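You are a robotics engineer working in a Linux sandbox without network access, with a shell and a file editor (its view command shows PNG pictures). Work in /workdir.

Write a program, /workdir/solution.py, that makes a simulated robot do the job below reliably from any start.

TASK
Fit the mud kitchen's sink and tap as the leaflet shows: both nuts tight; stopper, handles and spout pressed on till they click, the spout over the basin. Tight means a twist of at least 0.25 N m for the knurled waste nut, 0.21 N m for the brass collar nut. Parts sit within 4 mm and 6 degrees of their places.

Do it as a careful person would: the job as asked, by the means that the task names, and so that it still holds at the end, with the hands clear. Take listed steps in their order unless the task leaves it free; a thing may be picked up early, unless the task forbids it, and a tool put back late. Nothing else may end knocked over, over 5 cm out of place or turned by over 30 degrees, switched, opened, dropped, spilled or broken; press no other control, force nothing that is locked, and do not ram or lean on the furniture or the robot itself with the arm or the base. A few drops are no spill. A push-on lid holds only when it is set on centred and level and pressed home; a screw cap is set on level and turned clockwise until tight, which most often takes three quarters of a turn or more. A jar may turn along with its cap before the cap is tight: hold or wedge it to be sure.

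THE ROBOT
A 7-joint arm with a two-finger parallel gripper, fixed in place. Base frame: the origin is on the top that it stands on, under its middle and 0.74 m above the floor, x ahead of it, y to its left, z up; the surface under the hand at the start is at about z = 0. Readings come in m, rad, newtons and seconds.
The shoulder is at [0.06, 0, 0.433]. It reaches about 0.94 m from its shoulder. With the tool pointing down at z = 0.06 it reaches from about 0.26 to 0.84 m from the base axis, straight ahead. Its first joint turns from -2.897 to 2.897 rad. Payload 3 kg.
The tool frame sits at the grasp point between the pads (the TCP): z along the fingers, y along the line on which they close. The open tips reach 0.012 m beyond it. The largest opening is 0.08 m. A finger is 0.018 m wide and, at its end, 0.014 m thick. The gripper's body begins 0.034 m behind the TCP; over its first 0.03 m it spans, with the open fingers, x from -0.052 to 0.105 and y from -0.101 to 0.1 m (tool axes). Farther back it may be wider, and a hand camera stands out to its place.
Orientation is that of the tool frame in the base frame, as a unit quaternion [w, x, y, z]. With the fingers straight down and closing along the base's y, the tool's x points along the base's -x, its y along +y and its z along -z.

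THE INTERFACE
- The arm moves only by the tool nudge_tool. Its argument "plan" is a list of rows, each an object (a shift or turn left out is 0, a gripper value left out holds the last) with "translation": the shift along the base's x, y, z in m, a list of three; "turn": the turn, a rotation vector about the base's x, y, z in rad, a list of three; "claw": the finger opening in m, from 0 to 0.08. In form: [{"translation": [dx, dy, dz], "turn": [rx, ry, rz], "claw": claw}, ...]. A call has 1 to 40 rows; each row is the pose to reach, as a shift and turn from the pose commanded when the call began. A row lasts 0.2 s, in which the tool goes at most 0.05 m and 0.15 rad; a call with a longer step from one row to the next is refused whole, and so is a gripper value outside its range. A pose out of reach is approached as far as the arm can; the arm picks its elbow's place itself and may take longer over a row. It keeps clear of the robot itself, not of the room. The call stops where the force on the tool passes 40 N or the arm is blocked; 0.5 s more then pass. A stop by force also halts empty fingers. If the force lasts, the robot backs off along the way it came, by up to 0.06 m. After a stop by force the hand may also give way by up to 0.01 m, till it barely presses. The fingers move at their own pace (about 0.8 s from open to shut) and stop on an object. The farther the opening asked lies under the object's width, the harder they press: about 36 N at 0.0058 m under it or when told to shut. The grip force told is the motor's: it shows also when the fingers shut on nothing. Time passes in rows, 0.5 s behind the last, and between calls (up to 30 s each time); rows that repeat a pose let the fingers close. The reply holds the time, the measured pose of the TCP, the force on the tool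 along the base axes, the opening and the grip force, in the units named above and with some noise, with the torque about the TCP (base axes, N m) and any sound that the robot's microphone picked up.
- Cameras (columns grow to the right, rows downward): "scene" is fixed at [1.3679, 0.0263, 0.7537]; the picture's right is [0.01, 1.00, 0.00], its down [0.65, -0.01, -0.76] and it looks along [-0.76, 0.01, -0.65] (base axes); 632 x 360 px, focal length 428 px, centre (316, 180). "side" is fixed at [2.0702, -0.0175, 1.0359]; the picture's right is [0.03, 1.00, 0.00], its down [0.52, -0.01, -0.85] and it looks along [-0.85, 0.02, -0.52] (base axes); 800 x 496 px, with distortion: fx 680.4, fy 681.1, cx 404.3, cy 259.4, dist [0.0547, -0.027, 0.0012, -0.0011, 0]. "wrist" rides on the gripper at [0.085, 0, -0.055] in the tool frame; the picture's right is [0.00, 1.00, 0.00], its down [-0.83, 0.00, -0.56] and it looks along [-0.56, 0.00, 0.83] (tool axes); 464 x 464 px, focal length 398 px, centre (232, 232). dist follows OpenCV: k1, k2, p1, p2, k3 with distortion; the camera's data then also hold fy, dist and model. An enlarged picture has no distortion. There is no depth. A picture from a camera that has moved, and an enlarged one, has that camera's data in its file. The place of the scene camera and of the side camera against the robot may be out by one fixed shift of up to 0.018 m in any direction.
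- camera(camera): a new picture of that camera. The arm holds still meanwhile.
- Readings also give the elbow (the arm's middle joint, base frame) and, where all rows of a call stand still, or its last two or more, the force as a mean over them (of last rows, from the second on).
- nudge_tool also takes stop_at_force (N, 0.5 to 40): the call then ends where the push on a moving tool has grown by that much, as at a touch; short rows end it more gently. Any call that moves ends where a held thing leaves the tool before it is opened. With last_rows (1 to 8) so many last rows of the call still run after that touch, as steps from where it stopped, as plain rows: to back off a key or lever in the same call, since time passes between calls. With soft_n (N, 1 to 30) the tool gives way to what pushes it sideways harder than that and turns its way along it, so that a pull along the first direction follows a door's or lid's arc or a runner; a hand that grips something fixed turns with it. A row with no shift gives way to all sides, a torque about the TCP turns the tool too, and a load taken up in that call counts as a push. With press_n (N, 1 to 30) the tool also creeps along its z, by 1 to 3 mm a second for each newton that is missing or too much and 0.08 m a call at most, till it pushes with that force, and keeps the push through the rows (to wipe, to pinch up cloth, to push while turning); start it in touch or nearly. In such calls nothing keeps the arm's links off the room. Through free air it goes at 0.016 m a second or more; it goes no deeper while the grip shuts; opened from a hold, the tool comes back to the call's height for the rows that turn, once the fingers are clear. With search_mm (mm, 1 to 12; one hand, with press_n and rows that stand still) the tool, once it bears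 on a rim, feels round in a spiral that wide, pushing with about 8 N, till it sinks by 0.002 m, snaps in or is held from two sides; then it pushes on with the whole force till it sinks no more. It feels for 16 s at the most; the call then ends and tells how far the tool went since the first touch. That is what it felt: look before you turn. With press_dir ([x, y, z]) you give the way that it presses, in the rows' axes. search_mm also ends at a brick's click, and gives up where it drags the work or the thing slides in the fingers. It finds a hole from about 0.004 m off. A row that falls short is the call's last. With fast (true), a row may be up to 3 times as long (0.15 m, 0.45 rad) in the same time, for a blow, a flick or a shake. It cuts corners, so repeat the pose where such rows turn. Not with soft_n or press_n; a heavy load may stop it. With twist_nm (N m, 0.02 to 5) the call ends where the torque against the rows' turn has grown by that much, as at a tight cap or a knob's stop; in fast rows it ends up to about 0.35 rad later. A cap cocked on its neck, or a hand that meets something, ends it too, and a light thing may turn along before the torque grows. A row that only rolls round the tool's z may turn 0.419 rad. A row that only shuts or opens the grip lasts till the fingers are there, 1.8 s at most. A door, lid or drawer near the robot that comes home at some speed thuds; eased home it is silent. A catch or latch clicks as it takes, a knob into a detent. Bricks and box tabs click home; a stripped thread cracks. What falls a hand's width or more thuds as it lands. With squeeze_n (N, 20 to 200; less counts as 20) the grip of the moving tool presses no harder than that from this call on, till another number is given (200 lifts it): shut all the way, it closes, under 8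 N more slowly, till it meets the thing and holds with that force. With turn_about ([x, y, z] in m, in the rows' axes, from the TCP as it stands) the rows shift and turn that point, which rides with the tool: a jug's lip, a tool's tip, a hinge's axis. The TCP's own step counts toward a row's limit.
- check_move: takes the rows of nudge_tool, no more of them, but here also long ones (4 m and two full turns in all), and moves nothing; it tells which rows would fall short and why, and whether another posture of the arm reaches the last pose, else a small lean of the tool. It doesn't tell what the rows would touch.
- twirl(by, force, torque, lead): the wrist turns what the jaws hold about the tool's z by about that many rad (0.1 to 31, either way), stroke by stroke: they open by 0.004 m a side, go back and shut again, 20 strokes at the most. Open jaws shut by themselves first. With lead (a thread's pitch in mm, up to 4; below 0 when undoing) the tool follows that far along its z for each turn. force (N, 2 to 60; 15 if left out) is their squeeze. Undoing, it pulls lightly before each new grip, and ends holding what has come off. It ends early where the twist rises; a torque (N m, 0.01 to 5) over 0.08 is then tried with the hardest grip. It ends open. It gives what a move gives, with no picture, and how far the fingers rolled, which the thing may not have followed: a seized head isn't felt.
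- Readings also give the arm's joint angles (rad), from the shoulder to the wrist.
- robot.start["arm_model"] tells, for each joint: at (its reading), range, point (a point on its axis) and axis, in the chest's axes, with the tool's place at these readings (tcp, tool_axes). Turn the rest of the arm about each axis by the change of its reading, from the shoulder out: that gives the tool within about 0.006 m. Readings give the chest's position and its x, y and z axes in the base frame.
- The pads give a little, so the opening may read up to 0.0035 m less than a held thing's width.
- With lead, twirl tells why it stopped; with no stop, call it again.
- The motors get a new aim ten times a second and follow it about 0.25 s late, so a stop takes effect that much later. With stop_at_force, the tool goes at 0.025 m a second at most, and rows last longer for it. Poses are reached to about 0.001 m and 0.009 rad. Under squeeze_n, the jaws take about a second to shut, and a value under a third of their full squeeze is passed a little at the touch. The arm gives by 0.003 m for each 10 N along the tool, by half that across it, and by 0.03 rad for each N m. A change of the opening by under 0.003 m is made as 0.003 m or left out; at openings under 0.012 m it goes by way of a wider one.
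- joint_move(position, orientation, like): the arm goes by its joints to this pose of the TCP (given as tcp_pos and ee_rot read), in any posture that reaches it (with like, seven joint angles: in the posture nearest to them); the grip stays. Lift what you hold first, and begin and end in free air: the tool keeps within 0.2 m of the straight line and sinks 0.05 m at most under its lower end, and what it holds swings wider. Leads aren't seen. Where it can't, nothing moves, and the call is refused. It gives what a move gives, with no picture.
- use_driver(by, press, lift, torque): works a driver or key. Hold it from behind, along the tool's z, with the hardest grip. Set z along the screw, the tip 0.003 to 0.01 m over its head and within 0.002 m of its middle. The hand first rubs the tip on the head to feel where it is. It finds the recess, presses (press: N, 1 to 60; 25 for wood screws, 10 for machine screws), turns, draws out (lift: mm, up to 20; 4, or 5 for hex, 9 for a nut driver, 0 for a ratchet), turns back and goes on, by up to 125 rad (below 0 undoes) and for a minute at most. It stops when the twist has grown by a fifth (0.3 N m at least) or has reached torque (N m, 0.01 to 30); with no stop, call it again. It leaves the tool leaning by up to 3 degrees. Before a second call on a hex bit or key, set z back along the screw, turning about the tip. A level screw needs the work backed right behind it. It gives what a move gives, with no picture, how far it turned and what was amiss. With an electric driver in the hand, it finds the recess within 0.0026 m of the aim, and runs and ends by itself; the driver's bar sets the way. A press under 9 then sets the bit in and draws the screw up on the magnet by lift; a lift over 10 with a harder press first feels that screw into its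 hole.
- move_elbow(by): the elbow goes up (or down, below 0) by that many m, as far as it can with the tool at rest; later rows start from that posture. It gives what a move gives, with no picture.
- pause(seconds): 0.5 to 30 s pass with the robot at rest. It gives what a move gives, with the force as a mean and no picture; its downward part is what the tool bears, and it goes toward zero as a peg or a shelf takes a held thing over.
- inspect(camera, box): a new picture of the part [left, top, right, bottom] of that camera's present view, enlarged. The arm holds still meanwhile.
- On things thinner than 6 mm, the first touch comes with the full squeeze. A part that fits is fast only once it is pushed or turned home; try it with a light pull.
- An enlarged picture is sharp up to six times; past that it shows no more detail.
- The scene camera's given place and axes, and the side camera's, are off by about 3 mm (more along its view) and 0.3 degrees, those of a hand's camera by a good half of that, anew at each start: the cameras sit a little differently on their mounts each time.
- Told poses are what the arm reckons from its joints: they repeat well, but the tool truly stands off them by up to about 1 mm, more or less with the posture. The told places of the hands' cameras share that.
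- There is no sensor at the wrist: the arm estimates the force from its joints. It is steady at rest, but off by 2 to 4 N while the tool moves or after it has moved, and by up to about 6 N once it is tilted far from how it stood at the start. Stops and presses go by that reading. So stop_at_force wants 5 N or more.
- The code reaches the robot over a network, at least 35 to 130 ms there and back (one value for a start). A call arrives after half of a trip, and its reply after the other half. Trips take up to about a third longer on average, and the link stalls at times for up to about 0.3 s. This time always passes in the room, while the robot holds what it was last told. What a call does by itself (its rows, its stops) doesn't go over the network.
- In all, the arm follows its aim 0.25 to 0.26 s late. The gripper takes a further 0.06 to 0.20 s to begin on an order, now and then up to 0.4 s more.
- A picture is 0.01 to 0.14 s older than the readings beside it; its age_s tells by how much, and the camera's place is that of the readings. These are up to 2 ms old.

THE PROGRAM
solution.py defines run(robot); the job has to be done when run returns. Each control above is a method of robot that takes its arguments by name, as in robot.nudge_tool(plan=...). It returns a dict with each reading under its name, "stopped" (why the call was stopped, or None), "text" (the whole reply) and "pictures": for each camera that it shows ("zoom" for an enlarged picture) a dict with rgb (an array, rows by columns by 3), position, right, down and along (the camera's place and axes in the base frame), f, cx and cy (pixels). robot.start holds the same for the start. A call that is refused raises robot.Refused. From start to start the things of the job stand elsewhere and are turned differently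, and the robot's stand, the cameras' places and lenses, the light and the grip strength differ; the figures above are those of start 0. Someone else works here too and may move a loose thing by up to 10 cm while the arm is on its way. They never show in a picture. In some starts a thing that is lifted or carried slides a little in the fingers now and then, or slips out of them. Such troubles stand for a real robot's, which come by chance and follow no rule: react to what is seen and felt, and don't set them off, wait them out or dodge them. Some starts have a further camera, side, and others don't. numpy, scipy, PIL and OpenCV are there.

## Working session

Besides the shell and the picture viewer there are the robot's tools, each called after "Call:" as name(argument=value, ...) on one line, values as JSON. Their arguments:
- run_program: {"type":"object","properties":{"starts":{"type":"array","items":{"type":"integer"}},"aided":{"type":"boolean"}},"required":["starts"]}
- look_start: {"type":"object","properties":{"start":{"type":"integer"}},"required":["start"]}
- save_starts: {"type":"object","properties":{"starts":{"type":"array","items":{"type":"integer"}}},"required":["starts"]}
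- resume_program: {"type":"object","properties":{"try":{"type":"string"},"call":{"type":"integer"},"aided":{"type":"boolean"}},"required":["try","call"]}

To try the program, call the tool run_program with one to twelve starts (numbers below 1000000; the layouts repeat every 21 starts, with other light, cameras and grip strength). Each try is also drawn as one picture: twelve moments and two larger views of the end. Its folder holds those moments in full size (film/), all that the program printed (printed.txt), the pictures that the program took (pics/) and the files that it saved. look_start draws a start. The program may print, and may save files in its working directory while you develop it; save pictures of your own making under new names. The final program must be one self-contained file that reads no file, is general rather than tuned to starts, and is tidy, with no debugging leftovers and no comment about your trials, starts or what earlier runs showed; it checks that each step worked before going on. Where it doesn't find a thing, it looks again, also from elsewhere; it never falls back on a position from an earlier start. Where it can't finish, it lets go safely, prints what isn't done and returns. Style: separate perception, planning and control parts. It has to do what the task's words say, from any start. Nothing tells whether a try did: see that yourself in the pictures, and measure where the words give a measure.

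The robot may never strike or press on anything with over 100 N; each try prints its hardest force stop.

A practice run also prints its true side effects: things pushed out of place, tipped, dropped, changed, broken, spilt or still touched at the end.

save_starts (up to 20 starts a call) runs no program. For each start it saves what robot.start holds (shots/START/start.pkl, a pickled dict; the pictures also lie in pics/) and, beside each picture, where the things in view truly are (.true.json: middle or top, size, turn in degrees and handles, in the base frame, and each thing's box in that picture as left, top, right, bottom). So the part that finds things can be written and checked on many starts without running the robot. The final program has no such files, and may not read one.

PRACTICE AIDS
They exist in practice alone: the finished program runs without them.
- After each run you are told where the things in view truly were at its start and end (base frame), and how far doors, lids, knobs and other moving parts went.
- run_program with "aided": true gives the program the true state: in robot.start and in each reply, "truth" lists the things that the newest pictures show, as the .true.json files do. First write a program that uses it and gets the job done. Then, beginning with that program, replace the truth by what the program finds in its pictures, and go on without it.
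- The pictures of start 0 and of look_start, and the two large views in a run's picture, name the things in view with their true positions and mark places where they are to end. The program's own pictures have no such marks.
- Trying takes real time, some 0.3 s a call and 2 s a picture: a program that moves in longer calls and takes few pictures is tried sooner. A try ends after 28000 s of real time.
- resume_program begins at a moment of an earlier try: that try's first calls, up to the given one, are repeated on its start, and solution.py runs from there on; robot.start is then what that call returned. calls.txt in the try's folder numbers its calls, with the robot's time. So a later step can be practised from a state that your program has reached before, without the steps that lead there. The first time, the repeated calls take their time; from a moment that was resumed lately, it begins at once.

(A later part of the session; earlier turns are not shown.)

```bash
cd /workdir; cat src/c_perception.py src/d_finders.py
```

```text
# ======================================================================================
# Perception
# ======================================================================================

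def ramp(value, low, high):
    return np.clip((value - low) / (high - low), 0, 1)


class View:
    """A wrist picture with the tool's pose; `mount` is the camera's pose on the tool."""

    def __init__(self, picture, tool, opening, mount):
        self.rgb = picture["rgb"]
        self.focal, self.centre = picture["f"], np.array([picture["cx"], picture["cy"]])
        self.tool, self.opening, self.camera = tool, opening, tool @ mount
        self.size = np.array(self.rgb.shape[1::-1])
        self.tone = cv2.GaussianBlur(np.log(self.rgb.astype(np.float32) + 25), (0, 0), 0.7)

    def project(self, points, camera=None):
        camera = self.camera if camera is None else camera
        local = (points - place(camera)) @ camera[:3, :3]
        return self.centre + self.focal * local[..., :2] / np.maximum(local[..., 2:], MM)

    def holds(self, pixels, border=3):
        return ((pixels > border) & (pixels < self.size - border)).all(-1)

    def on_level(self, pixels, height):
        """The points at that height which the pixels show."""
        rays = np.insert((pixels - self.centre) / self.focal, 2, 1, axis=-1) @ self.camera[:3, :3].T
        return place(self.camera) + rays * (height - self.camera[2, 3]) / np.minimum(rays[..., 2:], -0.1)

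    def pixel_size(self, points):
        return norm(points - place(self.camera), axis=-1) / self.focal

    @staticmethod
    def sample(image, pixels):
        """The image's values at a two-dimensional array of pixel places."""
        return cv2.remap(image, (pixels - 0.5).astype(np.float32), None, cv2.INTER_LINEAR,
                         borderMode=cv2.BORDER_REPLICATE)

    def sees(self, points, solids):
        """Which of the points lie in the picture and are not hidden by solids or fingers."""
        rays = unit(place(self.camera) - points)
        steps = np.r_[0.5, np.arange(2, 30, 2), np.arange(30, 150, 4)] * MM
        way = points[:, None] + steps[:, None] * rays[:, None]
        hidden = (distance_to(solids, way, MM) < -0.2 * MM).any(1)
        pixels = self.project(points)
        return self.holds(pixels) & ~hidden & (self.sample(self.finger_mask(), pixels[None])[0] < 0.1)

    def covered(self, solids, frame):
        """The pixels that the solids of a thing at that pose cover."""
        mask = np.zeros(self.rgb.shape[:2], np.uint8)
        for solid in solids:
            pixels = self.project(carry(frame, solid.corners())).clip(-9000, 9000)
            cv2.fillConvexPoly(mask, cv2.convexHull(pixels.astype(np.int32)), 1)
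        return cv2.dilate(mask, np.ones((5, 5))) > 0

    def finger_mask(self):
        return self.covered(finger_solids(self.opening), self.tool).astype(np.float32)

    def colour(self, name):
        """How well each pixel matches the named colour, from 0 to 1."""
        rgb = cv2.GaussianBlur(self.rgb.astype(np.float32), (0, 0), 0.6) + 8
        red, blue = np.log(rgb[..., 0] / rgb[..., 1]), np.log(rgb[..., 2] / rgb[..., 1])
        bright = rgb.max(-1)
        plain = ramp(red, -0.42, -0.22) * ramp(red, 0.4, 0.2) * ramp(np.abs(blue), 0.36, 0.2)
        return {
            "red": lambda: ramp(red, 0.45, 0.7),
            "blue": lambda: ramp(blue, 0.22, 0.42),
            "brass": lambda: ramp(blue, -0.2, -0.55) * ramp(red, 0.65, 0.45),
            "steel": lambda: plain * ramp(bright, 45, 75),
            "black": lambda: ramp(red, -0.45, -0.25) * ramp(red, 0.45, 0.25) * ramp(bright, 85, 60),
            "no table": lambda: 1 - self.colour("table"),
            "table": lambda: ramp(red, -0.2, -0.4) * ramp(blue, 0.36, 0.22),
        }[name]().astype(np.float32)


class Outline:
    """The edges of a shape that one view shows, when the shape stands about at a pose."""

    def __init__(self, shape, frame, view, screens=()):
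        rows = np.vstack(shape.edges)
        points, ways, tube = rows[:, :3], rows[:, 3:6], rows[:, 6:]
        side = tube * unit(np.cross(ways, points - place(inv(frame) @ view.camera)))
        both = tube[:, 0] > 0
        points = np.vstack([points + side, (points - side)[both]])
        ways = np.vstack([ways, ways[both]])
        seen = view.sees(carry(frame, points), shape.solids_at(frame) + list(screens))
        self.view, self.points, self.ways = view, points[seen], ways[seen]

    def __len__(self):
        return len(self.points)

    def pixels(self, frame):
        return self.view.project(carry(frame, self.points))

    def normals(self, frame):
        along = unit(self.view.project(carry(frame, self.points + 0.1 * MM * self.ways)) - self.pixels(frame))
        return along[..., ::-1] * (-1, 1)

    def strength(self, frames, gap):
        """How clearly each point lies on an edge (0 to 1), for each of a stack of poses."""
        pixels, normals = self.pixels(frames), gap * self.normals(frames)
        step = norm(self.view.sample(self.view.tone, pixels + normals)
                    - self.view.sample(self.view.tone, pixels - normals), axis=-1)
        return step ** 2 / (step ** 2 + EDGE_STEP ** 2)

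    def match(self, frame, reach):
        """For each point the best edge within `reach` pixels: its place, normal and weight."""
        pixels, normals = self.pixels(frame), self.normals(frame)
        offsets = np.arange(-reach - 2, reach + 2.1, 0.5)
        profile = self.view.sample(self.view.tone, pixels[:, None] + offsets[:, None] * normals[:, None])
        slope = 6 * norm(gaussian_filter1d(profile, 1.2, axis=1, order=1, mode="nearest"), axis=-1)
        peaks = (slope[:, 1:-1] > slope[:, :-2]) & (slope[:, 1:-1] >= slope[:, 2:])
        merit = peaks * np.sqrt(slope[:, 1:-1]) * np.exp(-(offsets[1:-1] / reach) ** 2)
        rows, best = np.arange(len(self)), merit.argmax(1) + 1
        left, peak, right = (slope[rows, best + k] for k in (-1, 0, 1))
        offset = offsets[best] + (0.25 * (left - right) / np.minimum(left - 2 * peak + right, -1e-6)).clip(-0.5, 0.5)
        weight = peaks[rows, best - 1] * peak ** 2 / (peak ** 2 + EDGE_STEP ** 2)
        return pixels + offset[:, None] * normals, normals, weight


EDGE_STEP = 0.15          # the change of log colour across an edge that counts as half clear
DOUBT = 0.04              # a pose away from the expected one has to fit better by this much


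def outlines_of(shape, frame, views, screens=()):
    return [outline for view in views if len(outline := Outline(shape, frame, view, screens)) >= 12]


def moved(frame, pivot, change):
    """The frame after a shift and a turn (six numbers) in the pivot's axes, about its origin."""
    return pivot @ pose(change[:3], change[3:]) @ inv(pivot) @ frame


def refine(shape, frame, views, leeway, pivot, screens=(), reaches=(6, 4, 2.5, 2)):
    """Draws the shape's edges onto the pictures' edges.

    `leeway` says how far it may well shift and turn in the pivot's axes. Returns the pose
    and the share of its edges that the pictures bear out."""
    leeway = np.asarray(leeway, float)
    free = np.flatnonzero(leeway)
    scaled, support = np.zeros(len(free)), 0.0

    def frame_at(values):
        change = np.zeros(6)
        change[free] = values * leeway[free]
        return moved(frame, pivot, change)

    outlines = outlines_of(shape, frame, views, screens)
    if not outlines:
        return frame, 0.0
    for reach in reaches:
        found = [outline.match(frame_at(scaled), reach) for outline in outlines]
        targets, normals, weights = (np.concatenate(column) for column in zip(*found))

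        def misses(values):
            pixels = np.concatenate([outline.pixels(frame_at(values)) for outline in outlines])
            return ((pixels - targets) * normals).sum(1)

        slopes = np.array([(misses(scaled + 0.01 * e) - misses(scaled)) / 0.01 for e in np.eye(len(free))])
        for _ in range(3):
            miss = misses(scaled)
            trust = weights / (1 + (miss / (0.4 * reach)) ** 2) ** 2 * 30 * len(outlines) / len(miss)
            scaled = scaled - np.linalg.solve((slopes * trust) @ slopes.T + np.eye(len(free)),
                                              (slopes * trust) @ miss + scaled)
        support = np.mean(weights * ramp(np.abs(misses(scaled)), 2.5, 1.2))
    return frame_at(scaled), support


def fit(shape, frame, views, leeway, pivot=None, screens=(), search=None):
    """Like `refine`, after trying a grid of poses out to `search` either way."""
    pivot = level(place(frame), yaw_of(frame)) if pivot is None else pivot
    search = np.asarray(leeway if search is None else search, float)
    outlines = outlines_of(shape, frame, views, screens)
    if not outlines:
        return frame, 0.0
    middle = carry(frame, outlines[0].points)
    lever = np.sqrt(np.mean(norm(middle - place(pivot), axis=1) ** 2))
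    spans = search * np.r_[1, 1, 1, [lever] * 3] / outlines[0].view.pixel_size(middle.mean(0))
    pitch = 3.0
    while np.prod(2 * np.ceil(spans / pitch) + 1) > 2500:
        pitch *= 1.15
    grid = np.array(list(itertools.product(*[np.linspace(-limit, limit, 2 * int(np.ceil(span / pitch)) + 1)
                                             for limit, span in zip(search, spans)])))
    changes = np.tile(np.eye(4), (len(grid), 1, 1))
    changes[:, :3, :3], changes[:, :3, 3] = Rotation.from_rotvec(grid[:, 3:]).as_matrix(), grid[:, :3]
    frames = pivot @ changes @ inv(pivot) @ frame
    merit = sum(outline.strength(frames, 0.6 * pitch).mean(1) for outline in outlines)
    unmoved, support = refine(shape, frame, views, leeway, pivot, screens, (3, 2.5, 2))
    results = [(unmoved, support + DOUBT)]
    for _ in range(4):
        best = merit.argmax()
        results.append(refine(shape, frames[best], views, leeway, pivot, screens, (1.5 * pitch, pitch, 2.5, 2)))
        merit[(np.abs(grid - grid[best]) * spans <= 1.5 * pitch * search).all(1)] = -1
    best = max(results, key=lambda result: result[1])[0]
    return (unmoved, support) if best is unmoved else refine(shape, best, views, leeway, pivot, screens, (2.5, 2))


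def find_worktop(view):
    """The worktop's pose from its red and blue dots, or None."""
    def dots(colour):
        _, _, stats, middles = cv2.connectedComponentsWithStats((view.colour(colour) > 0.4).astype(np.uint8))
        points = view.on_level(middles + 0.5, DECK * MM)
        radii = np.sqrt(stats[:, cv2.CC_STAT_AREA] / np.pi) * view.pixel_size(points)
        return points[np.abs(radii / MM - DOT_RADIUS) < 3.5]

    results = []
    for red, blue in itertools.product(dots("red"), dots("blue")):
        if abs(apart(red, blue) / MM - (DOTS["blue"] - DOTS["red"])) < 10:
            yaw = np.arctan2(red[0] - blue[0], blue[1] - red[1])
            frame = level((red + blue) / 2, yaw) @ pose((-STEM_LINE * MM, 0, -DECK * MM))
            results.append(fit(WORKTOP, frame, [view], (0.006, 0.006, 0, 0, 0, 0.03)))
    frame, support = max(results, key=lambda result: result[1], default=(None, 0))
    return frame if support > 0.4 else None


def calibrate(views, worktop, mount):
    """The worktop's pose and the camera's true mount, from views of the worktop all round."""
    leeway = np.array([0.01, 0.01, 0.001, 0.002, 0.002, 0.03] + [0.004] * 3 + [0.006] * 3)

    def poses(values):
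        change = values * leeway
        return worktop @ pose(change[:3], change[3:6]), mount @ pose(change[6:9], change[9:])

    def misses(values):
        frame, camera = poses(values)
        return np.concatenate([((o.view.project(carry(frame, o.points), o.view.tool @ camera) - targets)
                                * normals).sum(1) * weights for o, (targets, normals, weights) in found] + [values])

    values = np.zeros(12)
    for reach in (10, 6, 4, 3, 2, 2):
        frame, camera = poses(values)
        for view in views:
            view.camera = view.tool @ camera
        found = [(o, o.match(frame, reach)) for o in outlines_of(WORKTOP, frame, views)]
        values = least_squares(misses, values, loss="cauchy", f_scale=reach / 4).x
    return poses(values)


def find_leaflet(views, worktop):
    """The leaflet stands behind the worktop; it is told by the table's colour round its face."""
    def face(across, up):
        return np.array([(LEAFLET_TOP[0] * u, y, LEAFLET_TOP[1] * u) for y in across for u in up]) * MM

    width, height = np.linspace(-195, 195, 9), np.linspace(0.05, 0.95, 6)
    inner = np.vstack([face(width, (0.05, 0.5, 0.95)), face((-195, 195), height)])
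    outer = np.vstack([face(width, (0,)) + 0.015 * EX, face((-225, 225), height)])
    frames = np.array([worktop @ level((x, y, 0), yaw) for x in np.arange(-0.42, -0.15, 0.01)
                       for y in np.arange(-0.22, 0.221, 0.01) for yaw in np.arange(-0.6, 0.61, 0.05)])
    merit = 0
    for view in views:
        table = view.colour("table") - 0.5
        table[view.covered(finger_solids(view.opening), view.tool) | view.covered(WORKTOP.solids, worktop)] = 0
        table = cv2.copyMakeBorder(table[1:-1, 1:-1], 1, 1, 1, 1, cv2.BORDER_CONSTANT, value=0)
        merit += (view.sample(table, view.project(carry(frames, outer))).mean(1)
                  - view.sample(table, view.project(carry(frames, inner))).mean(1))
    screens = WORKTOP.solids_at(worktop)
    return fit(LEAFLET, frames[np.argmax(merit)], views, (0.012, 0.015, 0, 0, 0, 0.05), screens=screens)


CELL = 2 * MM


def stencils(shape):
    """For each way that the shape may be turned: its area seen from above, and a band round it."""
    skin = shape.skin(CELL)
    reach = apart(skin, 0).max()
    middle = int(reach / CELL) + 8
    for yaw in np.arange(0, min(shape.period, np.pi) or 1e-3, 0.008 / reach):
        area = np.zeros((2 * middle + 1,) * 2, np.float32)
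        area[tuple(np.round(carry(level((0, 0, 0), yaw), skin)[:, :2] / CELL).astype(int).T + middle)] = 1
        area = cv2.morphologyEx(area, cv2.MORPH_CLOSE, np.ones((2, 2)), anchor=(0, 0))
        band = cv2.dilate(area, np.ones((11, 11))) - cv2.dilate(area, np.ones((3, 3)))
        yield yaw, area / area.sum(), band / band.sum()


def colour_matches(shape, view, height, possible, count=3):
    """The best places (match, pose) for the shape, standing at that height, going by its colour."""
    middle = view.on_level(view.centre, height + shape.top)
    steps = np.arange(-0.8, 0.8, CELL / norm(middle - place(view.camera))) * norm(middle - place(view.camera))
    cells = middle + steps[:, None, None] * EX + steps[None, :, None] * EY
    pixels = view.project(cells)
    shown = view.holds(pixels) & (view.sample(view.finger_mask(), pixels) < 0.5)
    colour = view.sample(view.colour(shape.colour), pixels) * shown
    doubt = np.where(shown, colour, 0.5).astype(np.float32)
    yaws, matches = [], []
    for yaw, area, band in stencils(shape):
        yaws.append(yaw)
        matches.append(cv2.filter2D(colour, -1, area) * (1 - cv2.filter2D(doubt, -1, band)) ** 2)
    best, which = np.max(matches, 0) * possible(cells - shape.top * UP), np.argmax(matches, 0)
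    results = []
    for _ in range(count):
        cell = np.unravel_index(best.argmax(), best.shape)
        results.append((best[cell], level(cells[cell] - shape.top * UP, yaws[which[cell]])))
        best[apart(cells, cells[cell]) < 0.03] = 0
    return results


def find_part(shape, views, heights, screens, possible):
    """The likeliest pose for an upright part, and its merit from 0 to 1."""
    matches = [(match, frame, view) for view in views for height in heights
               for match, frame in colour_matches(shape, view, height, possible) if match > 0.15]
    turn = 0.012 / apart(shape.skin(), 0).max() if shape.period else 0
    best = None, 0.0
    for match, frame, view in sorted(matches, key=lambda entry: -entry[0])[:5]:
        for yaw in (0, np.pi) if shape.period > np.pi else (0,):
            found, support = fit(shape, frame @ level((0, 0, 0), yaw), [view], (0.005, 0.005, 0, 0, 0, turn),
                                 screens=screens)
            if (merit := support * np.sqrt(match)) > best[1]:
                best = found, merit
    return best


def colour_share(shape, frame, view, screens=()):
    """How well the part has its colour if it stands at that pose: its top, or the whole of it."""
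    skin = shape.skin(4 * MM)
    skin = skin[view.sees(carry(frame, skin), shape.solids_at(frame) + list(screens))]
    if not len(skin):
        return 0.0
    match = view.sample(view.colour(shape.colour), view.project(carry(frame, skin))[None])[0]
    on_top = np.abs(skin[:, 2] - shape.top) < 2.5 * MM
    return max(match.mean(), match[on_top].mean() if on_top.sum() >= 3 else 0.0)


class Scene:
    """What has been seen: the worktop, the leaflet, the wooden rests and the parts."""

    def __init__(self):
        self.worktop = None
        self.parts = {}
        self.others = {"unexplored": [box((-2000, 2000), (-2000, 2000), (0, 280))]}

    def solids(self, without=None):
        parts = [SHAPES[name].solids_at(frame) for name, frame in self.parts.items() if name != without]
        return sum([*self.others.values(), *parts], [TABLE])

    def screens(self, without=None):
        return [solid for key, solids in self.others.items() if key != "unexplored" for solid in solids] + [
            solid for name, frame in self.parts.items() if name != without for solid in SHAPES[name].solids_at(frame)]

    def set_worktop(self, frame):
        self.worktop, self.others["worktop"] = frame, WORKTOP.solids_at(frame)

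    def seat(self, name, height=None):
        x, y, z = PARTS[name].seat
        return self.worktop @ level(np.array([x, y, z if height is None else height]) * MM, PARTS[name].turn)

    def offset(self, name):
        """How far the part is from its seat: sideways, upwards and by its angle."""
        frame, period = inv(self.seat(name)) @ self.parts[name], SHAPES[name].period
        turn = abs(wrap(yaw_of(frame), period)) if period else 0
        return apart(place(frame), 0), frame[2, 3], max(tilt_of(frame), turn)

    def is_set_on(self, name):
        if name not in self.parts:
            return False
        aside, above, angle = self.offset(name)
        low = above < (PARTS[name].set_on - PARTS[name].seat[2] + 3) * MM
        return low and (aside < 0.02 if name == "basin" else aside < 4 * MM and angle < 0.15)

    def is_home(self, name):
        """The seal may still sit up its tube; the nut takes it down."""
        aside, above, angle = self.offset(name)
        return self.is_set_on(name) and aside < 4 * MM and (name == "seal" or above < 3 * MM and angle < 0.07)

    def on_table(self, points):
        x, y, _ = np.moveaxis(carry(inv(self.worktop), points), -1, 0)
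        free = distance_to(self.others["worktop"] + self.others.get("leaflet", []), points * (1, 1, 0), 0.01) > 0.008
        return free & (np.hypot(x, y) > 0.12) & (np.abs(x + 0.13) < 0.33) & (np.abs(y) < 0.65)

    def search(self, name, views):
        """Looks for a loose part all over the views, and notes where it is."""
        screens = self.others["worktop"] + self.others.get("leaflet", [])
        shape = BOARD_WITH_SPOUT if name == "spout" else SHAPES[name]
        frame, merit = find_part(shape, views, [REST_HEIGHT.get(name, 0)], screens, self.on_table)
        note("search", name, merit, frame)
        if merit < (0.45 if name == "spout" else 0.55):
            return False
        if name == "spout":
            self.others["board"] = [solid.at(frame) for solid in BOARD]
            frame = frame @ SPOUT_ON_BOARD
        if name == "seal":
            self.others["seal rest"] = [solid.at(level(place(frame) * (1, 1, 0))) for solid in SEAL_REST]
        self.parts[name] = frame
        return True

    def confirm(self, name, views, leeway, search=None, pivot=None, shape=None):
        """Looks for a part about where it was last known, and notes where it is."""
        shape, screens = shape or SHAPES[name], self.screens(name)
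        turns = (1, 1, 1, 1, 1, bool(shape.period))
        frame, support = fit(shape, self.parts[name], views, np.multiply(leeway, turns), pivot, screens,
                             None if search is None else np.multiply(search, turns))
        colour = max(colour_share(shape, frame, view, screens) for view in views)
        note("confirm", name, support, colour, frame, self.parts[name], pivot, views)
        if support < 0.4 or colour < 0.3:
            return False
        self.parts[name] = frame
        return True
```

```bash
cd /workdir; cat src/e_planning.py src/g_control.py
```

```text
# ======================================================================================
# Planning
# ======================================================================================

class Kinematics:
    """The arm's joints, for whole stacks of postures. The elbow is always planned upright."""

    def __init__(self, start):
        model = start["arm_model"]
        chest = np.array(start["chest position"])
        self.zero, self.limits = np.array(model["at"]), np.array(model["range"])
        self.points, self.axes = np.array(model["point"]) + chest, unit(np.array(model["axis"]))
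        self.tool = tool_pose(start)
        self.shoulder = self.points[0]

    def forward(self, joints):
        """The tool's poses, and each joint's axis and a point on it."""
        turn, shift = np.tile(np.eye(3), (len(joints), 1, 1)), np.zeros((len(joints), 3))
        axes, points = [], []
        for axis, point, angle in zip(self.axes, self.points, (joints - self.zero).T):
            axes.append(turn @ axis)
            points.append(turn @ point + shift)
            turn = turn @ Rotation.from_rotvec(np.outer(angle, axis)).as_matrix()
            shift = points[-1] - turn @ point
        frames = np.tile(np.eye(4), (len(joints), 1, 1))
        frames[:, :3, :3], frames[:, :3, 3] = turn, shift
        return frames @ self.tool, np.stack(axes, 1), np.stack(points, 1)

    def azimuth(self, points):
        return np.arctan2(points[..., 1] - self.shoulder[1], points[..., 0] - self.shoulder[0])

    def solve(self, tools):
        """Joints for each tool pose, and how far they stay from their ends (below 0: out of reach)."""
        tools = np.asarray(tools)
        azimuth = self.azimuth(place(tools) - 0.21 * tools[:, :3, 2])
        middle = self.limits[6].mean()
        roll = middle + wrap(azimuth - np.arctan2(-tools[:, 0, 1], tools[:, 1, 1]) - middle)
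        joints = np.c_[azimuth, np.tile([0.4, 0, 2.0, 0, 0.8], (len(tools), 1)), roll]
        for _ in range(30):
            reached, axes, points = self.forward(joints)
            turn = Rotation.from_matrix(tools[:, :3, :3] @ np.swapaxes(reached[:, :3, :3], 1, 2)).as_rotvec()
            error = np.c_[place(tools) - place(reached), turn]
            if np.abs(error).max() < 1e-4:
                break
            slopes = np.concatenate([np.cross(axes, place(reached)[:, None] - points), axes], 2)
            slopes[:, 2] = 0
            step = slopes @ np.linalg.solve(np.swapaxes(slopes, 1, 2) @ slopes + 2e-4 * np.eye(6), error[..., None])
            joints += step[..., 0] / np.maximum(1, np.abs(step).max(1) / 0.4)
        joints[:, 6] = middle + wrap(joints[:, 6] - middle)
        slack = np.minimum(joints - self.limits[:, 0], self.limits[:, 1] - joints)
        slack[:, 3] = np.minimum(slack[:, 3], joints[:, 3] - STRAIGHTEST_ELBOW)
        return joints, np.where(np.abs(error).max(1) < 5e-4, slack.min(1), -1.0)

    def link_balls(self, joints):
        """Middles of balls of LINK_RADIUS that cover the forearm and the wrist."""
        tools, axes, points = self.forward(joints)
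        elbow, wrist, across = points[:, 3], points[:, 5], axes[:, 5]
        balls = [wrist + share * (elbow - wrist) + side * across
                 for share in (0, 0.15, 0.3, 0.45) for side in (-0.005, 0.07)]
        balls += [wrist + share * (elbow - wrist) for share in (0.6, 0.8, 1)]
        balls += [place(tools) - back * tools[:, :3, 2] for back in (0.17, 0.21, 0.24)]
        return np.stack(balls, 1)


def tool_pose(reading):
    w, x, y, z = reading["ee_rot"]
    return pose(reading["tcp_pos"], Rotation.from_quat([x, y, z, w]).as_rotvec())


STRAIGHTEST_ELBOW = 0.54
LINK_RADIUS = 0.06
JOINT_SLACK = 0.06
FAR = 0.08                # clearances beyond this are not told apart
PATH_CLEARANCE = 0.02
HAND_SKIN = np.vstack([solid.skin(10 * MM) for solid in HAND])
NO_LOAD = np.zeros((0, 3))


def hand_skin(opening, load=NO_LOAD):
    return np.vstack([HAND_SKIN, load] + [solid.skin(5 * MM) for solid in finger_solids(opening)])


GRIP_GAP = -0.5 * MM
APPROACH = 0.06           # from this far back the hand looks at a part before it takes it
LIFT = 0.04
HOVER = 0.015             # from this far over its seat a part is lined up
BASIN_WALL = 0.245        # its slope


def grips(name):
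    """The ways to hold a part: a cost and the tool's pose in the part's frame."""
    height = PARTS[name].grip * MM
    leans = (0, 0.2, -0.2, 0.4, -0.4, 0.6, -0.6, 0.8, -0.8)
    around = np.arange(0, 2 * np.pi, np.pi / 12)
    if name == "basin":
        return [(4 * abs(lean), level((0, 0, 0), turn) @ hand_down((0.0766, 0, height), -side * np.pi / 2, lean,
                                                                   side * BASIN_WALL))
                for turn in around for side in (-1, 1) for lean in leans[:5]]
    if name == "spout":
        riser = [(3 * abs(lean), hand_down((0.002, 0, height), yaw, lean * np.cos(yaw)))
                 for yaw in (0, np.pi) for lean in leans if lean >= 0]
        return riser + [(1.5 + abs(lean) + abs(roll), hand_down((0.048, 0, 0.1075), yaw, lean, roll))
                        for yaw in (0, np.pi) for lean in leans[:7] for roll in leans]
    yaws = {"gasket": (0, np.pi), "bridge": (0, np.pi)}.get(name, around[3::6] if "handle" in name else around)
    shifts = {"gasket": (0, 0.05, -0.05, 0.062, -0.062)}.get(name, (0,))
    return [(3 * abs(lean) + 10 * abs(shift),
             hand_down((shift, 0, height + 0.012 * (np.cos(lean) - 1) + 0.0095 * abs(np.sin(lean))), yaw, lean))
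            for yaw in yaws for shift in shifts for lean in leans]


def is_upright(name, grip):
    """Whether the tool stands on the part's axis, as it must for turning or pressing it."""
    return tilt_of(grip) < 0.05 and apart(place(grip), 0) < (5 if name == "spout" else 2.5) * MM


class Planner:
    def __init__(self, start):
        self.arm = Kinematics(start)

    def clearance(self, joints, skin, solids):
        """For each posture, the gap between the solids and the hand's skin or the arm."""
        tools = self.arm.forward(joints)[0]
        hand = distance_to(list(solids) + ROBOT_STAND, carry(tools, skin), FAR).min(1)
        links = distance_to(solids, self.arm.link_balls(joints), FAR + LINK_RADIUS).min(1)
        return np.minimum(hand, links - LINK_RADIUS)

    def via(self, tool, height):
        """Joints that hold the tool at the height, as nearly over its place as they can."""
        outward = heading(self.arm.azimuth(place(tool)))
        rise = max(0, height - tool[2, 3]) * UP
        shifts = sorted(np.arange(-0.24, 0.25, 0.02), key=abs)
        joints, slack = self.arm.solve([shifted(tool, rise + shift * outward) for shift in shifts])
        return joints[np.argmax(np.minimum(slack, 0.3))]

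    def route(self, start, goal, skin, solids):
        """Tool poses from start to goal, with their clearances, over the lowest way that is free."""
        ends, slack = self.arm.solve([start, goal])
        if slack[1] < 0:
            raise Trouble("a place is out of reach")
        gaps = self.clearance(ends, skin, solids)
        lowest = min(start[2, 3], goal[2, 3])
        best = None
        for height in [None] + list(np.arange(lowest + 0.03, 0.52, 0.035)):
            stations = ends if height is None else [ends[0], self.via(start, height), self.via(goal, height), ends[1]]
            joints = np.vstack([np.linspace(a, b, 2 + int(np.abs(b - a).max() / 0.03))[:-1]
                                for a, b in zip(stations, stations[1:])] + [ends[1]])
            tools = self.arm.forward(joints)[0]
            gap = self.clearance(joints, skin, solids)
            needed = np.min([g - MM + 0.15 * norm(place(tools) - place(end), axis=1)
                             for g, end in zip(gaps, (start, goal))], axis=0).clip(max=PATH_CLEARANCE)
            spare = (gap - needed).min()
            if best is None or spare > best[0]:
                best = spare, gap.min(), tools, gap
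            if spare >= 0:
                break
        spare, least, tools, gap = best
        if spare < 0 and least < min(5 * MM, gaps.min() - MM):
            raise Trouble("no way is free")
        tools[-1] = goal
        return tools, gap

    def choose(self, options, skin, solids, gap, accept=lambda index: True):
        """The index of the best of the options (cost, tool poses) that is in reach, clear of
        the solids by the gap and accepted; None if there is none."""
        counts = np.cumsum([0] + [len(tools) for _, tools in options])
        joints, slack = self.arm.solve([tool for _, tools in options for tool in tools])
        slack = np.minimum.reduceat(slack, counts[:-1])
        costs = np.array([cost for cost, _ in options]) + 2 * ramp(slack, 0.3, 0) ** 2
        best, lowest = None, np.inf
        for index in np.argsort(costs):
            if slack[index] >= JOINT_SLACK and costs[index] < lowest:
                least = self.clearance(joints[counts[index]:counts[index + 1]], skin, solids).min()
                cost = costs[index] + ramp(least, gap + 0.015, gap)
                if least >= gap and cost < lowest and accept(index):
                    best, lowest = index, cost
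        return best

    def effort(self, start, tools):
        """A small cost for the way that the joints have to go."""
        joints = self.arm.solve([start, *tools])[0]
        return 0.1 * np.abs(joints[1:] - joints[0]).max(1)

    def nearest(self, start, tools, skin, solids):
        """Of like tool poses, the one that suits the arm best."""
        best = self.choose([(effort, [tool]) for effort, tool in zip(self.effort(start, tools), tools)], skin, solids, 0)
        if best is None:
            raise Trouble("a place is out of reach")
        return tools[best]

    def viewpoint(self, start, mount, target, distance, solids, screens, bearing=None, slant=0.0):
        """A tool pose whose camera looks at the target from the distance: if it can, along the
        bearing and slanted that much from straight down."""
        tools, costs = [], []
        camera_tilt = tilt_of(mount)
        for yaw in np.arange(0, 2 * np.pi, np.pi / 8) + (bearing or 0.0):
            for lean in slant + np.array([0, -0.2, 0.2, -0.4, 0.4]):
                tool = hand_down((0, 0, 0), yaw, camera_tilt - lean)
                camera = tool @ mount
                tools.append(shifted(tool, target - distance * camera[:3, 2] - place(camera)))
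                costs.append(3 * abs(lean - slant) + (0 if bearing is None else 1.5 * abs(wrap(yaw - bearing))))
        costs = costs + self.effort(start, tools)

        def in_sight(index):
            sight = np.linspace(target, place(tools[index] @ mount), 40)[10:]
            return distance_to(screens + ROBOT_STAND, sight, 0.01).min() >= 0.01

        best = self.choose([(c, [t]) for c, t in zip(costs, tools)], hand_skin(0.08), solids, PATH_CLEARANCE, in_sight)
        if best is None:
            raise Trouble("no viewpoint is in reach")
        return tools[best]

    def grip(self, start, scene, name, upright):
        """A tool pose in the part's frame that takes it where it lies and can bring it to its seat."""
        frame, opening = scene.parts[name], PARTS[name].opening * MM
        choices = [(cost, grip) for cost, grip in grips(name) if not upright or is_upright(name, grip)]
        tools = [frame @ grip for _, grip in choices]
        efforts = self.effort(start, tools)
        options = [(cost + effort, [tool, tool @ pose(-APPROACH * UP), shifted(tool, LIFT * UP)])
                   for (cost, _), effort, tool in zip(choices, efforts, tools)]
        solids = [solid for solid in scene.solids(name) if solid is not TABLE]
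        best = self.choose(options, hand_skin(opening), solids, GRIP_GAP,
                           lambda index: upright or self.seat(tools[index], scene, name, choices[index][1]) is not None)
        if best is None:
            raise Trouble(f"the {name} cannot be gripped where it lies")
        return choices[best][1]

    def seat(self, start, scene, name, grip):
        """Of the part's like poses on its seat, the one that suits the arm best; None if none does."""
        part = PARTS[name]
        turns = np.arange(0, 2 * np.pi - 0.01, SHAPES[name].period or np.pi / 8)
        cant = pose(turn=part.cant * unit(np.cross(place(grip), UP)))
        seats = [scene.seat(name, part.set_on) @ level((0, 0, 0), turn) @ cant for turn in turns]
        rise = (part.over - part.set_on) * MM + HOVER
        efforts = self.effort(start, [seat @ grip for seat in seats])
        options = [(effort, [shifted(seat @ grip, height * UP) for height in (0.004, rise)])
                   for effort, seat in zip(efforts, seats)]
        opening = part.width if name == "basin" else part.opening
        best = self.choose(options, hand_skin(opening * MM), scene.solids(name), 0)
        return None if best is None else seats[best]


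# ======================================================================================
# Control
# ======================================================================================

ARM_GIVE = 0.3 * MM       # along the tool, for each newton


class Hand:
    """The robot's controls, in poses. `aim` is the pose that was last commanded."""

    def __init__(self, robot):
        self.robot = robot
        self.reading = robot.start
        self.aim = self.tool
        picture = robot.start["pictures"]["wrist"]
        axes = Rotation.from_matrix(np.c_[picture["right"], picture["down"], picture["along"]])
        self.mount = inv(self.tool) @ pose(picture["position"], axes.as_rotvec())
        self.clicks = 0

    @property
    def tool(self):
        return tool_pose(self.reading)

    @property
    def opening(self):
        return self.reading["gripper_width"]

    @property
    def push(self):
        """The force that the tool bears on with, along the fingers."""
        return -self.tool[:3, 2] @ self.reading["wrist_force"]

    def call(self, control, **arguments):
        try:
            self.reading = getattr(self.robot, control)(**arguments)
        except self.robot.Refused as refusal:
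            raise Trouble(f"{control} was refused: {refusal}") from None
        self.clicks += any(sound in str(self.reading.get("heard", "")) for sound in ("snap", "click"))
        return self.reading["stopped"]

    def look(self):
        self.call("pause", seconds=0.5)
        return View(self.robot.camera(camera="wrist")["pictures"]["wrist"], self.tool, self.opening, self.mount)

    def rows(self, tools, claw=None):
        grip = {} if claw is None else {"claw": float(claw)}
        return [{"translation": (place(tool) - place(self.aim)).tolist(),
                 "turn": turn_between(self.aim, tool).tolist(), **grip} for tool in tools]

    def run(self, tools, claw=None, **options):
        """Runs through the poses, one row each. Returns why it was stopped, if it was."""
        tools = list(tools)
        while tools:
            count = 1
            while count < min(40, len(tools)) and norm(turn_between(self.aim, tools[count])) < 2.6:
                count += 1
            stopped = self.call("nudge_tool", plan=self.rows(tools[:count], claw), **options)
            self.aim, tools = tools[count - 1], tools[count:]
            if stopped or "out of reach" in self.reading["text"]:
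                self.aim = self.tool
                return stopped or "out of reach"
        return None

    def line(self, goal, step, claw=None, **options):
        """Goes straight to the goal, by at most that step in each row."""
        count = max(norm(place(goal) - place(self.aim)) / step, norm(turn_between(self.aim, goal)) / 0.08)
        shares = np.linspace(0, 1, 2 + int(count))[1:]
        return self.run([blend(self.aim, goal, share) for share in shares], claw, **options)

    def glide(self, goal, step=0.015, claw=None):
        """A straight move through air that is known to be free."""
        stopped = self.line(goal, step, claw)
        if stopped:
            raise Trouble(f"a move was stopped: {stopped}")

    def follow(self, tools, gaps, claw=None):
        """Follows a planned route, the more slowly the nearer it passes things."""
        steps = np.clip(0.008 + 0.45 * gaps, 0.01, 0.04)
        rows, last = [], self.aim
        for tool, ahead, step in zip(tools, tools[1:], steps):
            if norm(place(ahead) - place(last)) > step or norm(turn_between(last, ahead)) > 3.2 * step:
                rows.append(tool)
                last = tool
        stopped = self.run(rows + list(tools[-1:]), claw)
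        if stopped:
            raise Trouble(f"a move was stopped: {stopped}")

    def jump(self, tool, joints):
        """Goes by the joints, into the given posture."""
        x, y, z, w = Rotation.from_matrix(tool[:3, :3]).as_quat().tolist()
        stopped = self.call("joint_move", position=place(tool).tolist(), orientation=[w, x, y, z],
                            like=joints.tolist())
        self.aim = self.tool if stopped else tool
        if stopped:
            raise Trouble(f"a move was stopped: {stopped}")

    def lower(self, goal, step, force):
        """Goes down step by step until the tool is at the goal, taking out the arm's sideways
        error on the way. Returns False if it meets that force first."""
        for _ in range(40):
            way = place(goal) - place(self.tool)
            if way[2] > -0.7 * MM:
                return True
            change = np.r_[0.6 * way[:2], max(way[2], -step), 0.6 * turn_between(self.tool, goal)]
            if self.line(moved(self.aim, pose(place(self.aim)), change), 0.004, stop_at_force=force):
                return False
            if self.push > force + 2:
                return False
        return False

    def sink(self, depth, force, step=0.004):
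        """Goes straight down by the depth, or until the force grows by that much."""
        return self.line(shifted(self.aim, -depth * UP), step, stop_at_force=force)

    def rise(self, height):
        self.glide(shifted(self.aim, height * UP), 0.008)

    def fingers(self, opening):
        if abs(opening - self.opening) > MM or opening == 0:
            self.run([self.aim] * 4, opening)

    def press(self, force):
        """Pushes on along the fingers with that force."""
        self.run([self.aim] * 8, press_n=force)
        self.aim = self.tool

    def yield_to_force(self):
        """Moves with whatever presses on the tool."""
        for _ in range(4):
            force = np.array(self.reading["wrist_force"])
            if norm(force) > 10:
                self.run([shifted(self.aim, 0.4 * ARM_GIVE * force)] * 2)

    def ease(self):
        """Takes back the push along the fingers, so that they can open without a jolt."""
        for _ in range(4):
            if self.push > 6:
                self.run([self.aim @ pose(-0.8 * ARM_GIVE * (self.push - 2) * UP)] * 2)
        self.aim = self.tool

    def twirl(self, torque, lead):
        """Turns a nut down its thread. Returns why it was stopped, if it was."""
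        stopped = self.call("twirl", by=25, force=15, torque=torque, lead=lead)
        self.aim = self.tool
        return stopped
```

```bash
cd /workdir; cat src/h_job.py
```

```text
# ======================================================================================
# The job
# ======================================================================================

ATTEMPTS = 4
TOUCH = 7                 # the growth of the force that counts as a touch
SNAG = 15                 # and as being caught
ROOM = 0.04               # the clearance at which the fingers and the elbow may move freely
THREAD_LEAD = 1.5
PRESSES = (12, 20, 26, 30)
TIGHT_FIT = 28            # the most that the gasket is pushed with
# Where along the gasket, the hand's yaw, the opening, and from which height to which (mm).
GASKET_PUSHES = ((0, np.pi / 2, 0.034, 135, 120.3), (0.032, 0, 0.004, 124, 112), (-0.032, 0, 0.004, 119, 112))
# How far a part may be off its expected pose at the first look before a grip, and at the second.
ON_TABLE = (0.006, 0.006, 0, 0, 0, 0.08), (0.002, 0.002, 0, 0, 0, 0.02)
ON_SEAT = (0.0012, 0.0012, 0.003, 0.03, 0.03, 0.1), (0.0005, 0.0005, 0.001, 0.01, 0.01, 0.02)
SURVEY_SPOTS = ((-0.08, -0.33), (-0.2, 0.0), (-0.06, 0.3))
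SPARE_SPOTS = ((0.05, -0.35), (-0.22, -0.45), (-0.2, 0.3), (0.05, 0.35), (-0.1, 0.5))


class Fitter:
    def __init__(self, robot):
        self.hand, self.planner, self.scene = Hand(robot), Planner(robot.start), Scene()
        self.held = None          # the name of the part in the fingers
        self.grip = None          # the tool's pose in that part's frame
        self.first_grip = None    # what that was when the part was taken
        self.origin = None        # and where it was taken from

    # ---- moving and looking ----

    def travel(self, goal, opening=None):
        """Goes to the goal by a free way. Where there is room it sets the elbow upright and
        changes the opening."""
        hand = self.hand
        hand.aim = hand.tool
        load = carry(inv(self.grip), SHAPES[self.held].skin()) if self.held else NO_LOAD
        skin = hand_skin(hand.opening, load if opening is None else hand_skin(opening))
        tools, gaps = self.planner.route(hand.aim, goal, skin, self.scene.solids(self.held))
        roomy = np.flatnonzero(gaps >= ROOM)
        if len(roomy):
            first, last = roomy[0] if opening is not None else 0, roomy[-1] + 1
            hand.follow(tools[:first], gaps)
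            hand.follow(tools[first:last], gaps[first:], opening)
            if abs(hand.reading["joint angles"][2]) > 0.25:
                hand.jump(hand.aim, self.planner.arm.solve([hand.aim])[0][0])
            tools, gaps = tools[last:], gaps[last:]
        hand.follow(tools, gaps)
        if opening is not None:
            hand.fingers(opening)

    def view(self, target, distance, bearing=None, slant=0.0):
        self.travel(self.planner.viewpoint(self.hand.aim, self.hand.mount, target, distance, self.scene.solids(),
                                           self.scene.screens(), bearing, slant), 0.08)
        return self.hand.look()

    def views(self, targets, distance):
        """Pictures from above of those of the targets that can be looked at."""
        for target in targets:
            try:
                yield self.view(target, distance)
            except Trouble as trouble:
                print(f"a view is left out: {trouble}")

    def survey(self):
        """Finds the worktop, the leaflet and the parts, and calibrates the camera on the way."""
        scene, hand = self.scene, self.hand
        sweep = [radius * heading(np.radians(angle)) for radius in (0.52, 0.68)
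                 for angle in (30, 0, -35, 60, -65, 95, -95)]
        worktop = next((frame for frame in map(find_worktop, self.views(sweep, 0.58)) if frame is not None), None)
        if worktop is None:
            raise Trouble("the worktop is not to be seen")
        scene.set_worktop(worktop)

        overview = list(self.views([spot(worktop, *at) for at in SURVEY_SPOTS], 0.56))
        leaflet, support = find_leaflet(overview, worktop)
        note("leaflet", support, leaflet)
        if support < 0.5:
            overview += self.views([spot(worktop, -0.25, y) for y in (-0.25, 0.25)], 0.62)
            leaflet, support = find_leaflet(overview, worktop)
        scene.others["leaflet"] = LEAFLET.solids_at(leaflet)
        scene.others["unexplored"] = [box((-2000, 2000), (-2000, 2000), (0, 135))]

        middle = spot(worktop, -0.07, 0, DECK * MM)
        around = [self.view(middle, 0.27, yaw_of(worktop) + k * np.pi / 2, 0.55) for k in range(4)]
        worktop, hand.mount = calibrate(around + overview, worktop, hand.mount)
        note("calibrated", worktop, hand.mount)
        scene.set_worktop(worktop)

        missing = [name for name in PARTS if not scene.search(name, overview)]
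        for view in self.views([spot(worktop, *at) for at in SPARE_SPOTS if missing], 0.45):
            missing = [name for name in missing if not scene.search(name, [view])]
            if not missing:
                break
        del scene.others["unexplored"]

    def search(self, name):
        """Looks for a part afresh: round where it was, then all over the table."""
        last = self.scene.parts.pop(name, None)
        near = [] if last is None else [place(last) * (1, 1, 0)]
        for view in self.views(near + [spot(self.scene.worktop, *at) for at in SURVEY_SPOTS + SPARE_SPOTS], 0.42):
            if self.scene.search(name, [view]):
                return
        raise Trouble(f"the {name} is not to be seen")

    # ---- taking, carrying and letting go ----

    def take(self, name, upright=False):
        """Closes the fingers on a part, wherever it is by then."""
        scene, hand, part = self.scene, self.hand, PARTS[name]
        for _ in range(4):
            if name not in scene.parts:
                self.search(name)
            far, near = ON_SEAT if scene.is_set_on(name) else ON_TABLE
            grip = self.planner.grip(hand.aim, scene, name, upright)
            planned = scene.parts[name] @ grip
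            self.travel(planned @ pose(-APPROACH * UP), part.opening * MM)
            if not scene.confirm(name, [hand.look()], far):
                self.search(name)
                continue
            tool = scene.parts[name] @ grip
            if norm(place(tool) - place(planned)) > 0.004:
                continue
            hand.glide(tool @ pose(-0.04 * UP), 0.01)
            stopped = hand.line(tool, 0.005, stop_at_force=TOUCH + 3)
            if stopped or not scene.confirm(name, [hand.look()], near):
                hand.glide(tool @ pose(-APPROACH * UP), 0.008)
                continue
            if apart(place(scene.parts[name] @ grip), place(hand.tool)) > 1.2 * MM:
                hand.aim = hand.tool
                hand.glide(scene.parts[name] @ grip, 0.004)
            hand.fingers(part.width * MM if name == "seal" else 0)
            self.held, self.grip = name, inv(scene.parts[name]) @ hand.tool
            self.first_grip = droop(self.grip) if name == "basin" else self.grip
            self.origin = scene.parts[name]
            return self.check_hold()
        raise Trouble(f"the fingers do not get at the {name}")

    def check_hold(self):
        name = self.held
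        if abs(self.hand.opening / MM - PARTS[name].width) > 3:
            self.held = None
            self.scene.parts[name] = self.origin
            self.hand.fingers(PARTS[name].opening * MM)
            raise Trouble(f"the {name} is not in the fingers")

    def measure_hold(self):
        """Sees how the part sits in the fingers."""
        self.check_hold()
        name, view = self.held, self.hand.look()
        frame = self.scene.parts[name] = view.tool @ inv(self.first_grip)
        if name == "seal":
            self.scene.parts[name] = frame @ level((0, 0, 0), yaw_of(self.first_grip))
            seen = self.scene.confirm(name, [view], (0.004, 0.0003, 0, 0, 0, 0), None, view.tool, SQUEEZED_SEAL)
        else:
            seen = self.scene.confirm(name, [view], (0.003, 0.001, 0.003, 0.02, 0.06, 0.02),
                                      (0.005, 0, 0.005, 0, 0.12, 0), view.tool)
        if not seen:
            raise Trouble(f"the {name} is not seen in the fingers")
        self.grip = inv(self.scene.parts[name]) @ view.tool

    def release(self, name):
        """Opens the fingers, if they hold the part, and draws them back."""
        if self.held:
            self.hand.ease()
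            self.held, self.scene.parts[name] = None, self.hand.tool @ inv(self.grip)
            opening = min(PARTS[name].opening, PARTS[name].width + 30) * MM
            if self.hand.opening < opening:
                sag = (opening - self.hand.opening) / 2 * abs(self.hand.aim[2, 1])
                self.hand.run([shifted(self.hand.aim, sag * UP)] * 4, opening)
            away = UP if name == "basin" else -self.hand.aim[:3, 2]
            if self.hand.line(shifted(self.hand.aim, 0.05 * away), 0.005, stop_at_force=SNAG):
                raise Trouble(f"the fingers are caught at the {name}")

    def put_back(self):
        """Sets the held part down where it was taken from."""
        name, tool = self.held, self.origin @ self.grip
        self.travel(shifted(tool, LIFT * UP))
        if self.hand.lower(shifted(tool, 0.008 * UP), 0.01, TOUCH):
            self.hand.sink(0.012, TOUCH, 0.002)
        self.release(name)

    def height(self):
        """Of the held part's foot over the table, in mm."""
        return (inv(self.scene.worktop) @ self.hand.tool @ inv(self.grip))[2, 3] / MM

    def set_on(self, name):
        """Carries the held part over its seat, lines it up and lowers it until it rests."""
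        scene, hand, part = self.scene, self.hand, PARTS[name]
        seat = self.planner.seat(hand.aim, scene, name, self.grip)
        if seat is None:
            raise Trouble(f"the {name} cannot be brought to its seat in this grip")

        def tool_at(height):
            return shifted(seat, (height - part.set_on) * MM * UP) @ self.grip

        self.travel(tool_at(part.over + HOVER / MM))
        self.measure_hold()
        if hand.lower(tool_at(part.entry + 1.5), ((part.over - part.entry) * MM + HOVER) / 4.4, TOUCH):
            depth = (self.height() - part.set_on + (0 if name == "seal" else 7)) * MM
            if name == "basin":     # the outer finger has to stay above the deck
                depth = carry(hand.tool, hand_skin(hand.opening))[:, 2].min() - (DECK + 3) * MM
            hand.sink(depth, TOUCH)
        scene.parts[name] = hand.tool @ inv(self.grip)
        note("set on", name, self.height(), place(inv(seat) @ scene.parts[name]) / MM)
        if self.height() > part.set_on + 3:
            raise Trouble(f"the {name} does not go onto its seat")

    # ---- fixing ----

    def hold_upright(self, name):
        """Holds a part that is set on with the tool on its axis."""
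        if not (self.held and is_upright(name, self.grip)):
            self.release(name)
            self.take(name, upright=True)
            self.hand.aim = self.hand.tool
            self.hand.glide(self.true_to_seat(name, self.height()), 0.002)

    def true_to_seat(self, name, height):
        """The tool's pose that has the held part on the axis of its seat, at that height."""
        seat, period = self.scene.seat(name, height), SHAPES[name].period
        turn = yaw_of(inv(seat) @ self.hand.tool @ inv(self.grip))
        return seat @ level((0, 0, 0), turn - wrap(turn, period) if period else turn) @ self.grip

    def screw(self, name):
        part = PARTS[name]
        self.hold_upright(name)
        self.hand.press(10)
        for _ in range(6):
            stopped = self.hand.twirl(part.torque, THREAD_LEAD)
            if stopped:
                break
        note("screwed", name, self.height(), stopped)
        self.release(name)
        if "torque asked" not in str(stopped):
            raise Trouble(f"the {name} is not tight")

    def click(self, name):
        self.hold_upright(name)
        for force in PRESSES:
            self.hand.press(force)
            if self.hand.clicks:
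                break
        note("clicked", name, self.height(), force, self.hand.clicks)
        self.release(name)
        if not self.hand.clicks:
            raise Trouble(f"the {name} has not clicked")

    def flatten(self, name):
        """The gasket is a tight fit. It is guided past the stems' shoulders by its middle and
        then pushed down with the fingertips: astride the post, and last on either side of it."""
        scene, hand = self.scene, self.hand
        if self.held or scene.offset(name)[1] > 0.022:
            self.hold_upright(name)
            hand.lower(self.true_to_seat(name, 114), 0.002, TIGHT_FIT)
            note("pushed", self.height())
            self.measure_hold()
            if scene.offset(name)[1] > 0.024 or scene.offset(name)[2] > 0.08:
                raise Trouble("the gasket sticks on the stems")
            self.release(name)
        for along, yaw, opening, start, end in GASKET_PUSHES:
            tools = [scene.seat(name, 175) @ hand_down((along, 0, 0), yaw + turn) for turn in (0, np.pi)]
            above = self.planner.nearest(hand.aim, tools, hand_skin(opening), scene.solids(name))
            self.travel(above, opening)
            hand.sink((175 - start) * MM, TOUCH, 0.005)
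            hand.lower(shifted(above, (end - 175) * MM * UP), 0.003, TIGHT_FIT)
            note("flatten", hand.tool[2, 3], hand.push)
            hand.glide(above, 0.012)
        scene.parts[name] = scene.seat(name)

    def centre(self, name):
        """Lets the basin drop in. If it lies on top of the drain, pushes it over from inside."""
        scene, hand = self.scene, self.hand
        if self.held:
            return self.release(name)
        way = place(scene.seat(name)) - place(scene.parts[name])
        frame = level(place(scene.worktop), np.arctan2(way[1], way[0]))
        tools = [frame @ hand_down((0.045, 0, 0.135), yaw) for yaw in (0, np.pi)]
        above = self.planner.nearest(hand.aim, tools, hand_skin(0.004), scene.solids())
        self.travel(above, 0.004)
        hand.sink(0.021, TOUCH)
        hand.line(shifted(hand.aim, 0.024 * frame[:3, 0]), 0.002, stop_at_force=12)
        hand.glide(above, 0.006)

    # ---- the steps ----

    def inspect(self, name):
        """Looks how a part sits on its seat."""
        part, scene = PARTS[name], self.scene
        seat = scene.seat(name, (part.seat[2] + part.set_on) / 2)
        distance = 0.3 if name in ("basin", "gasket", "bridge", "spout") else 0.2
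        view = self.view(spot(seat, z=SHAPES[name].top / 2), distance, slant=0.6)
        scene.parts[name] = seat
        rise = ((part.set_on - part.seat[2]) / 2 + 3) * MM
        if not scene.confirm(name, [view], (0.003, 0.003, 0.004, 0.05, 0.05, 0.05), (0.003, 0.003, rise, 0, 0, 0)):
            del scene.parts[name]
            raise Trouble(f"the {name} is not seen on its seat")
        note("inspect", name, scene.offset(name))

    def attempt(self, name):
        if not self.held and not self.scene.is_set_on(name):
            self.take(name)
            self.hand.rise(LIFT)
            self.hand.clicks = 0
            self.measure_hold()
        if self.held:
            self.set_on(name)
        getattr(self, PARTS[name].fixing)(name)
        self.inspect(name)
        if not self.scene.is_home(name):
            raise Trouble(f"the {name} is not home")

    def install(self, name):
        for _ in range(ATTEMPTS):
            try:
                return self.attempt(name)
            except Trouble as trouble:
                print(f"{trouble}; trying again")
                self.recover(name)
        raise Trouble(f"the {name} could not be fitted")

    def recover(self, name):
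        """Lifts the hand clear. A part that sits badly in the fingers is put back."""
        self.hand.yield_to_force()
        self.hand.line(shifted(self.hand.aim, 0.04 * UP), 0.005, stop_at_force=TIGHT_FIT)
        if self.held:
            try:
                self.measure_hold()
            except Trouble:
                if self.held:
                    self.put_back()

    def give_up(self):
        """Leaves the hand empty and clear of the work, as far as that can be done safely."""
        try:
            if self.held:
                self.put_back()
            self.hand.line(shifted(self.hand.aim, 0.08 * UP), 0.005, stop_at_force=TOUCH + 3)
        except Trouble as trouble:
            print(f"the hand stays where it is: {trouble}")


def droop(grip):
    """Held by its wall, the basin sags a little on the far side."""
    side = np.sign(place(grip) @ grip[:3, 1])
    return grip @ pose(turn=(side * 0.087, 0, 0))


def run(robot):
    fitter, to_do = Fitter(robot), list(PARTS)
    try:
        fitter.survey()
        while to_do:
            fitter.install(to_do[0])
            print(f"the {to_do.pop(0)} is fitted")
    except Trouble as trouble:
        print(f"{trouble}; not done: {', '.join(to_do)}")
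        fitter.give_up()
```

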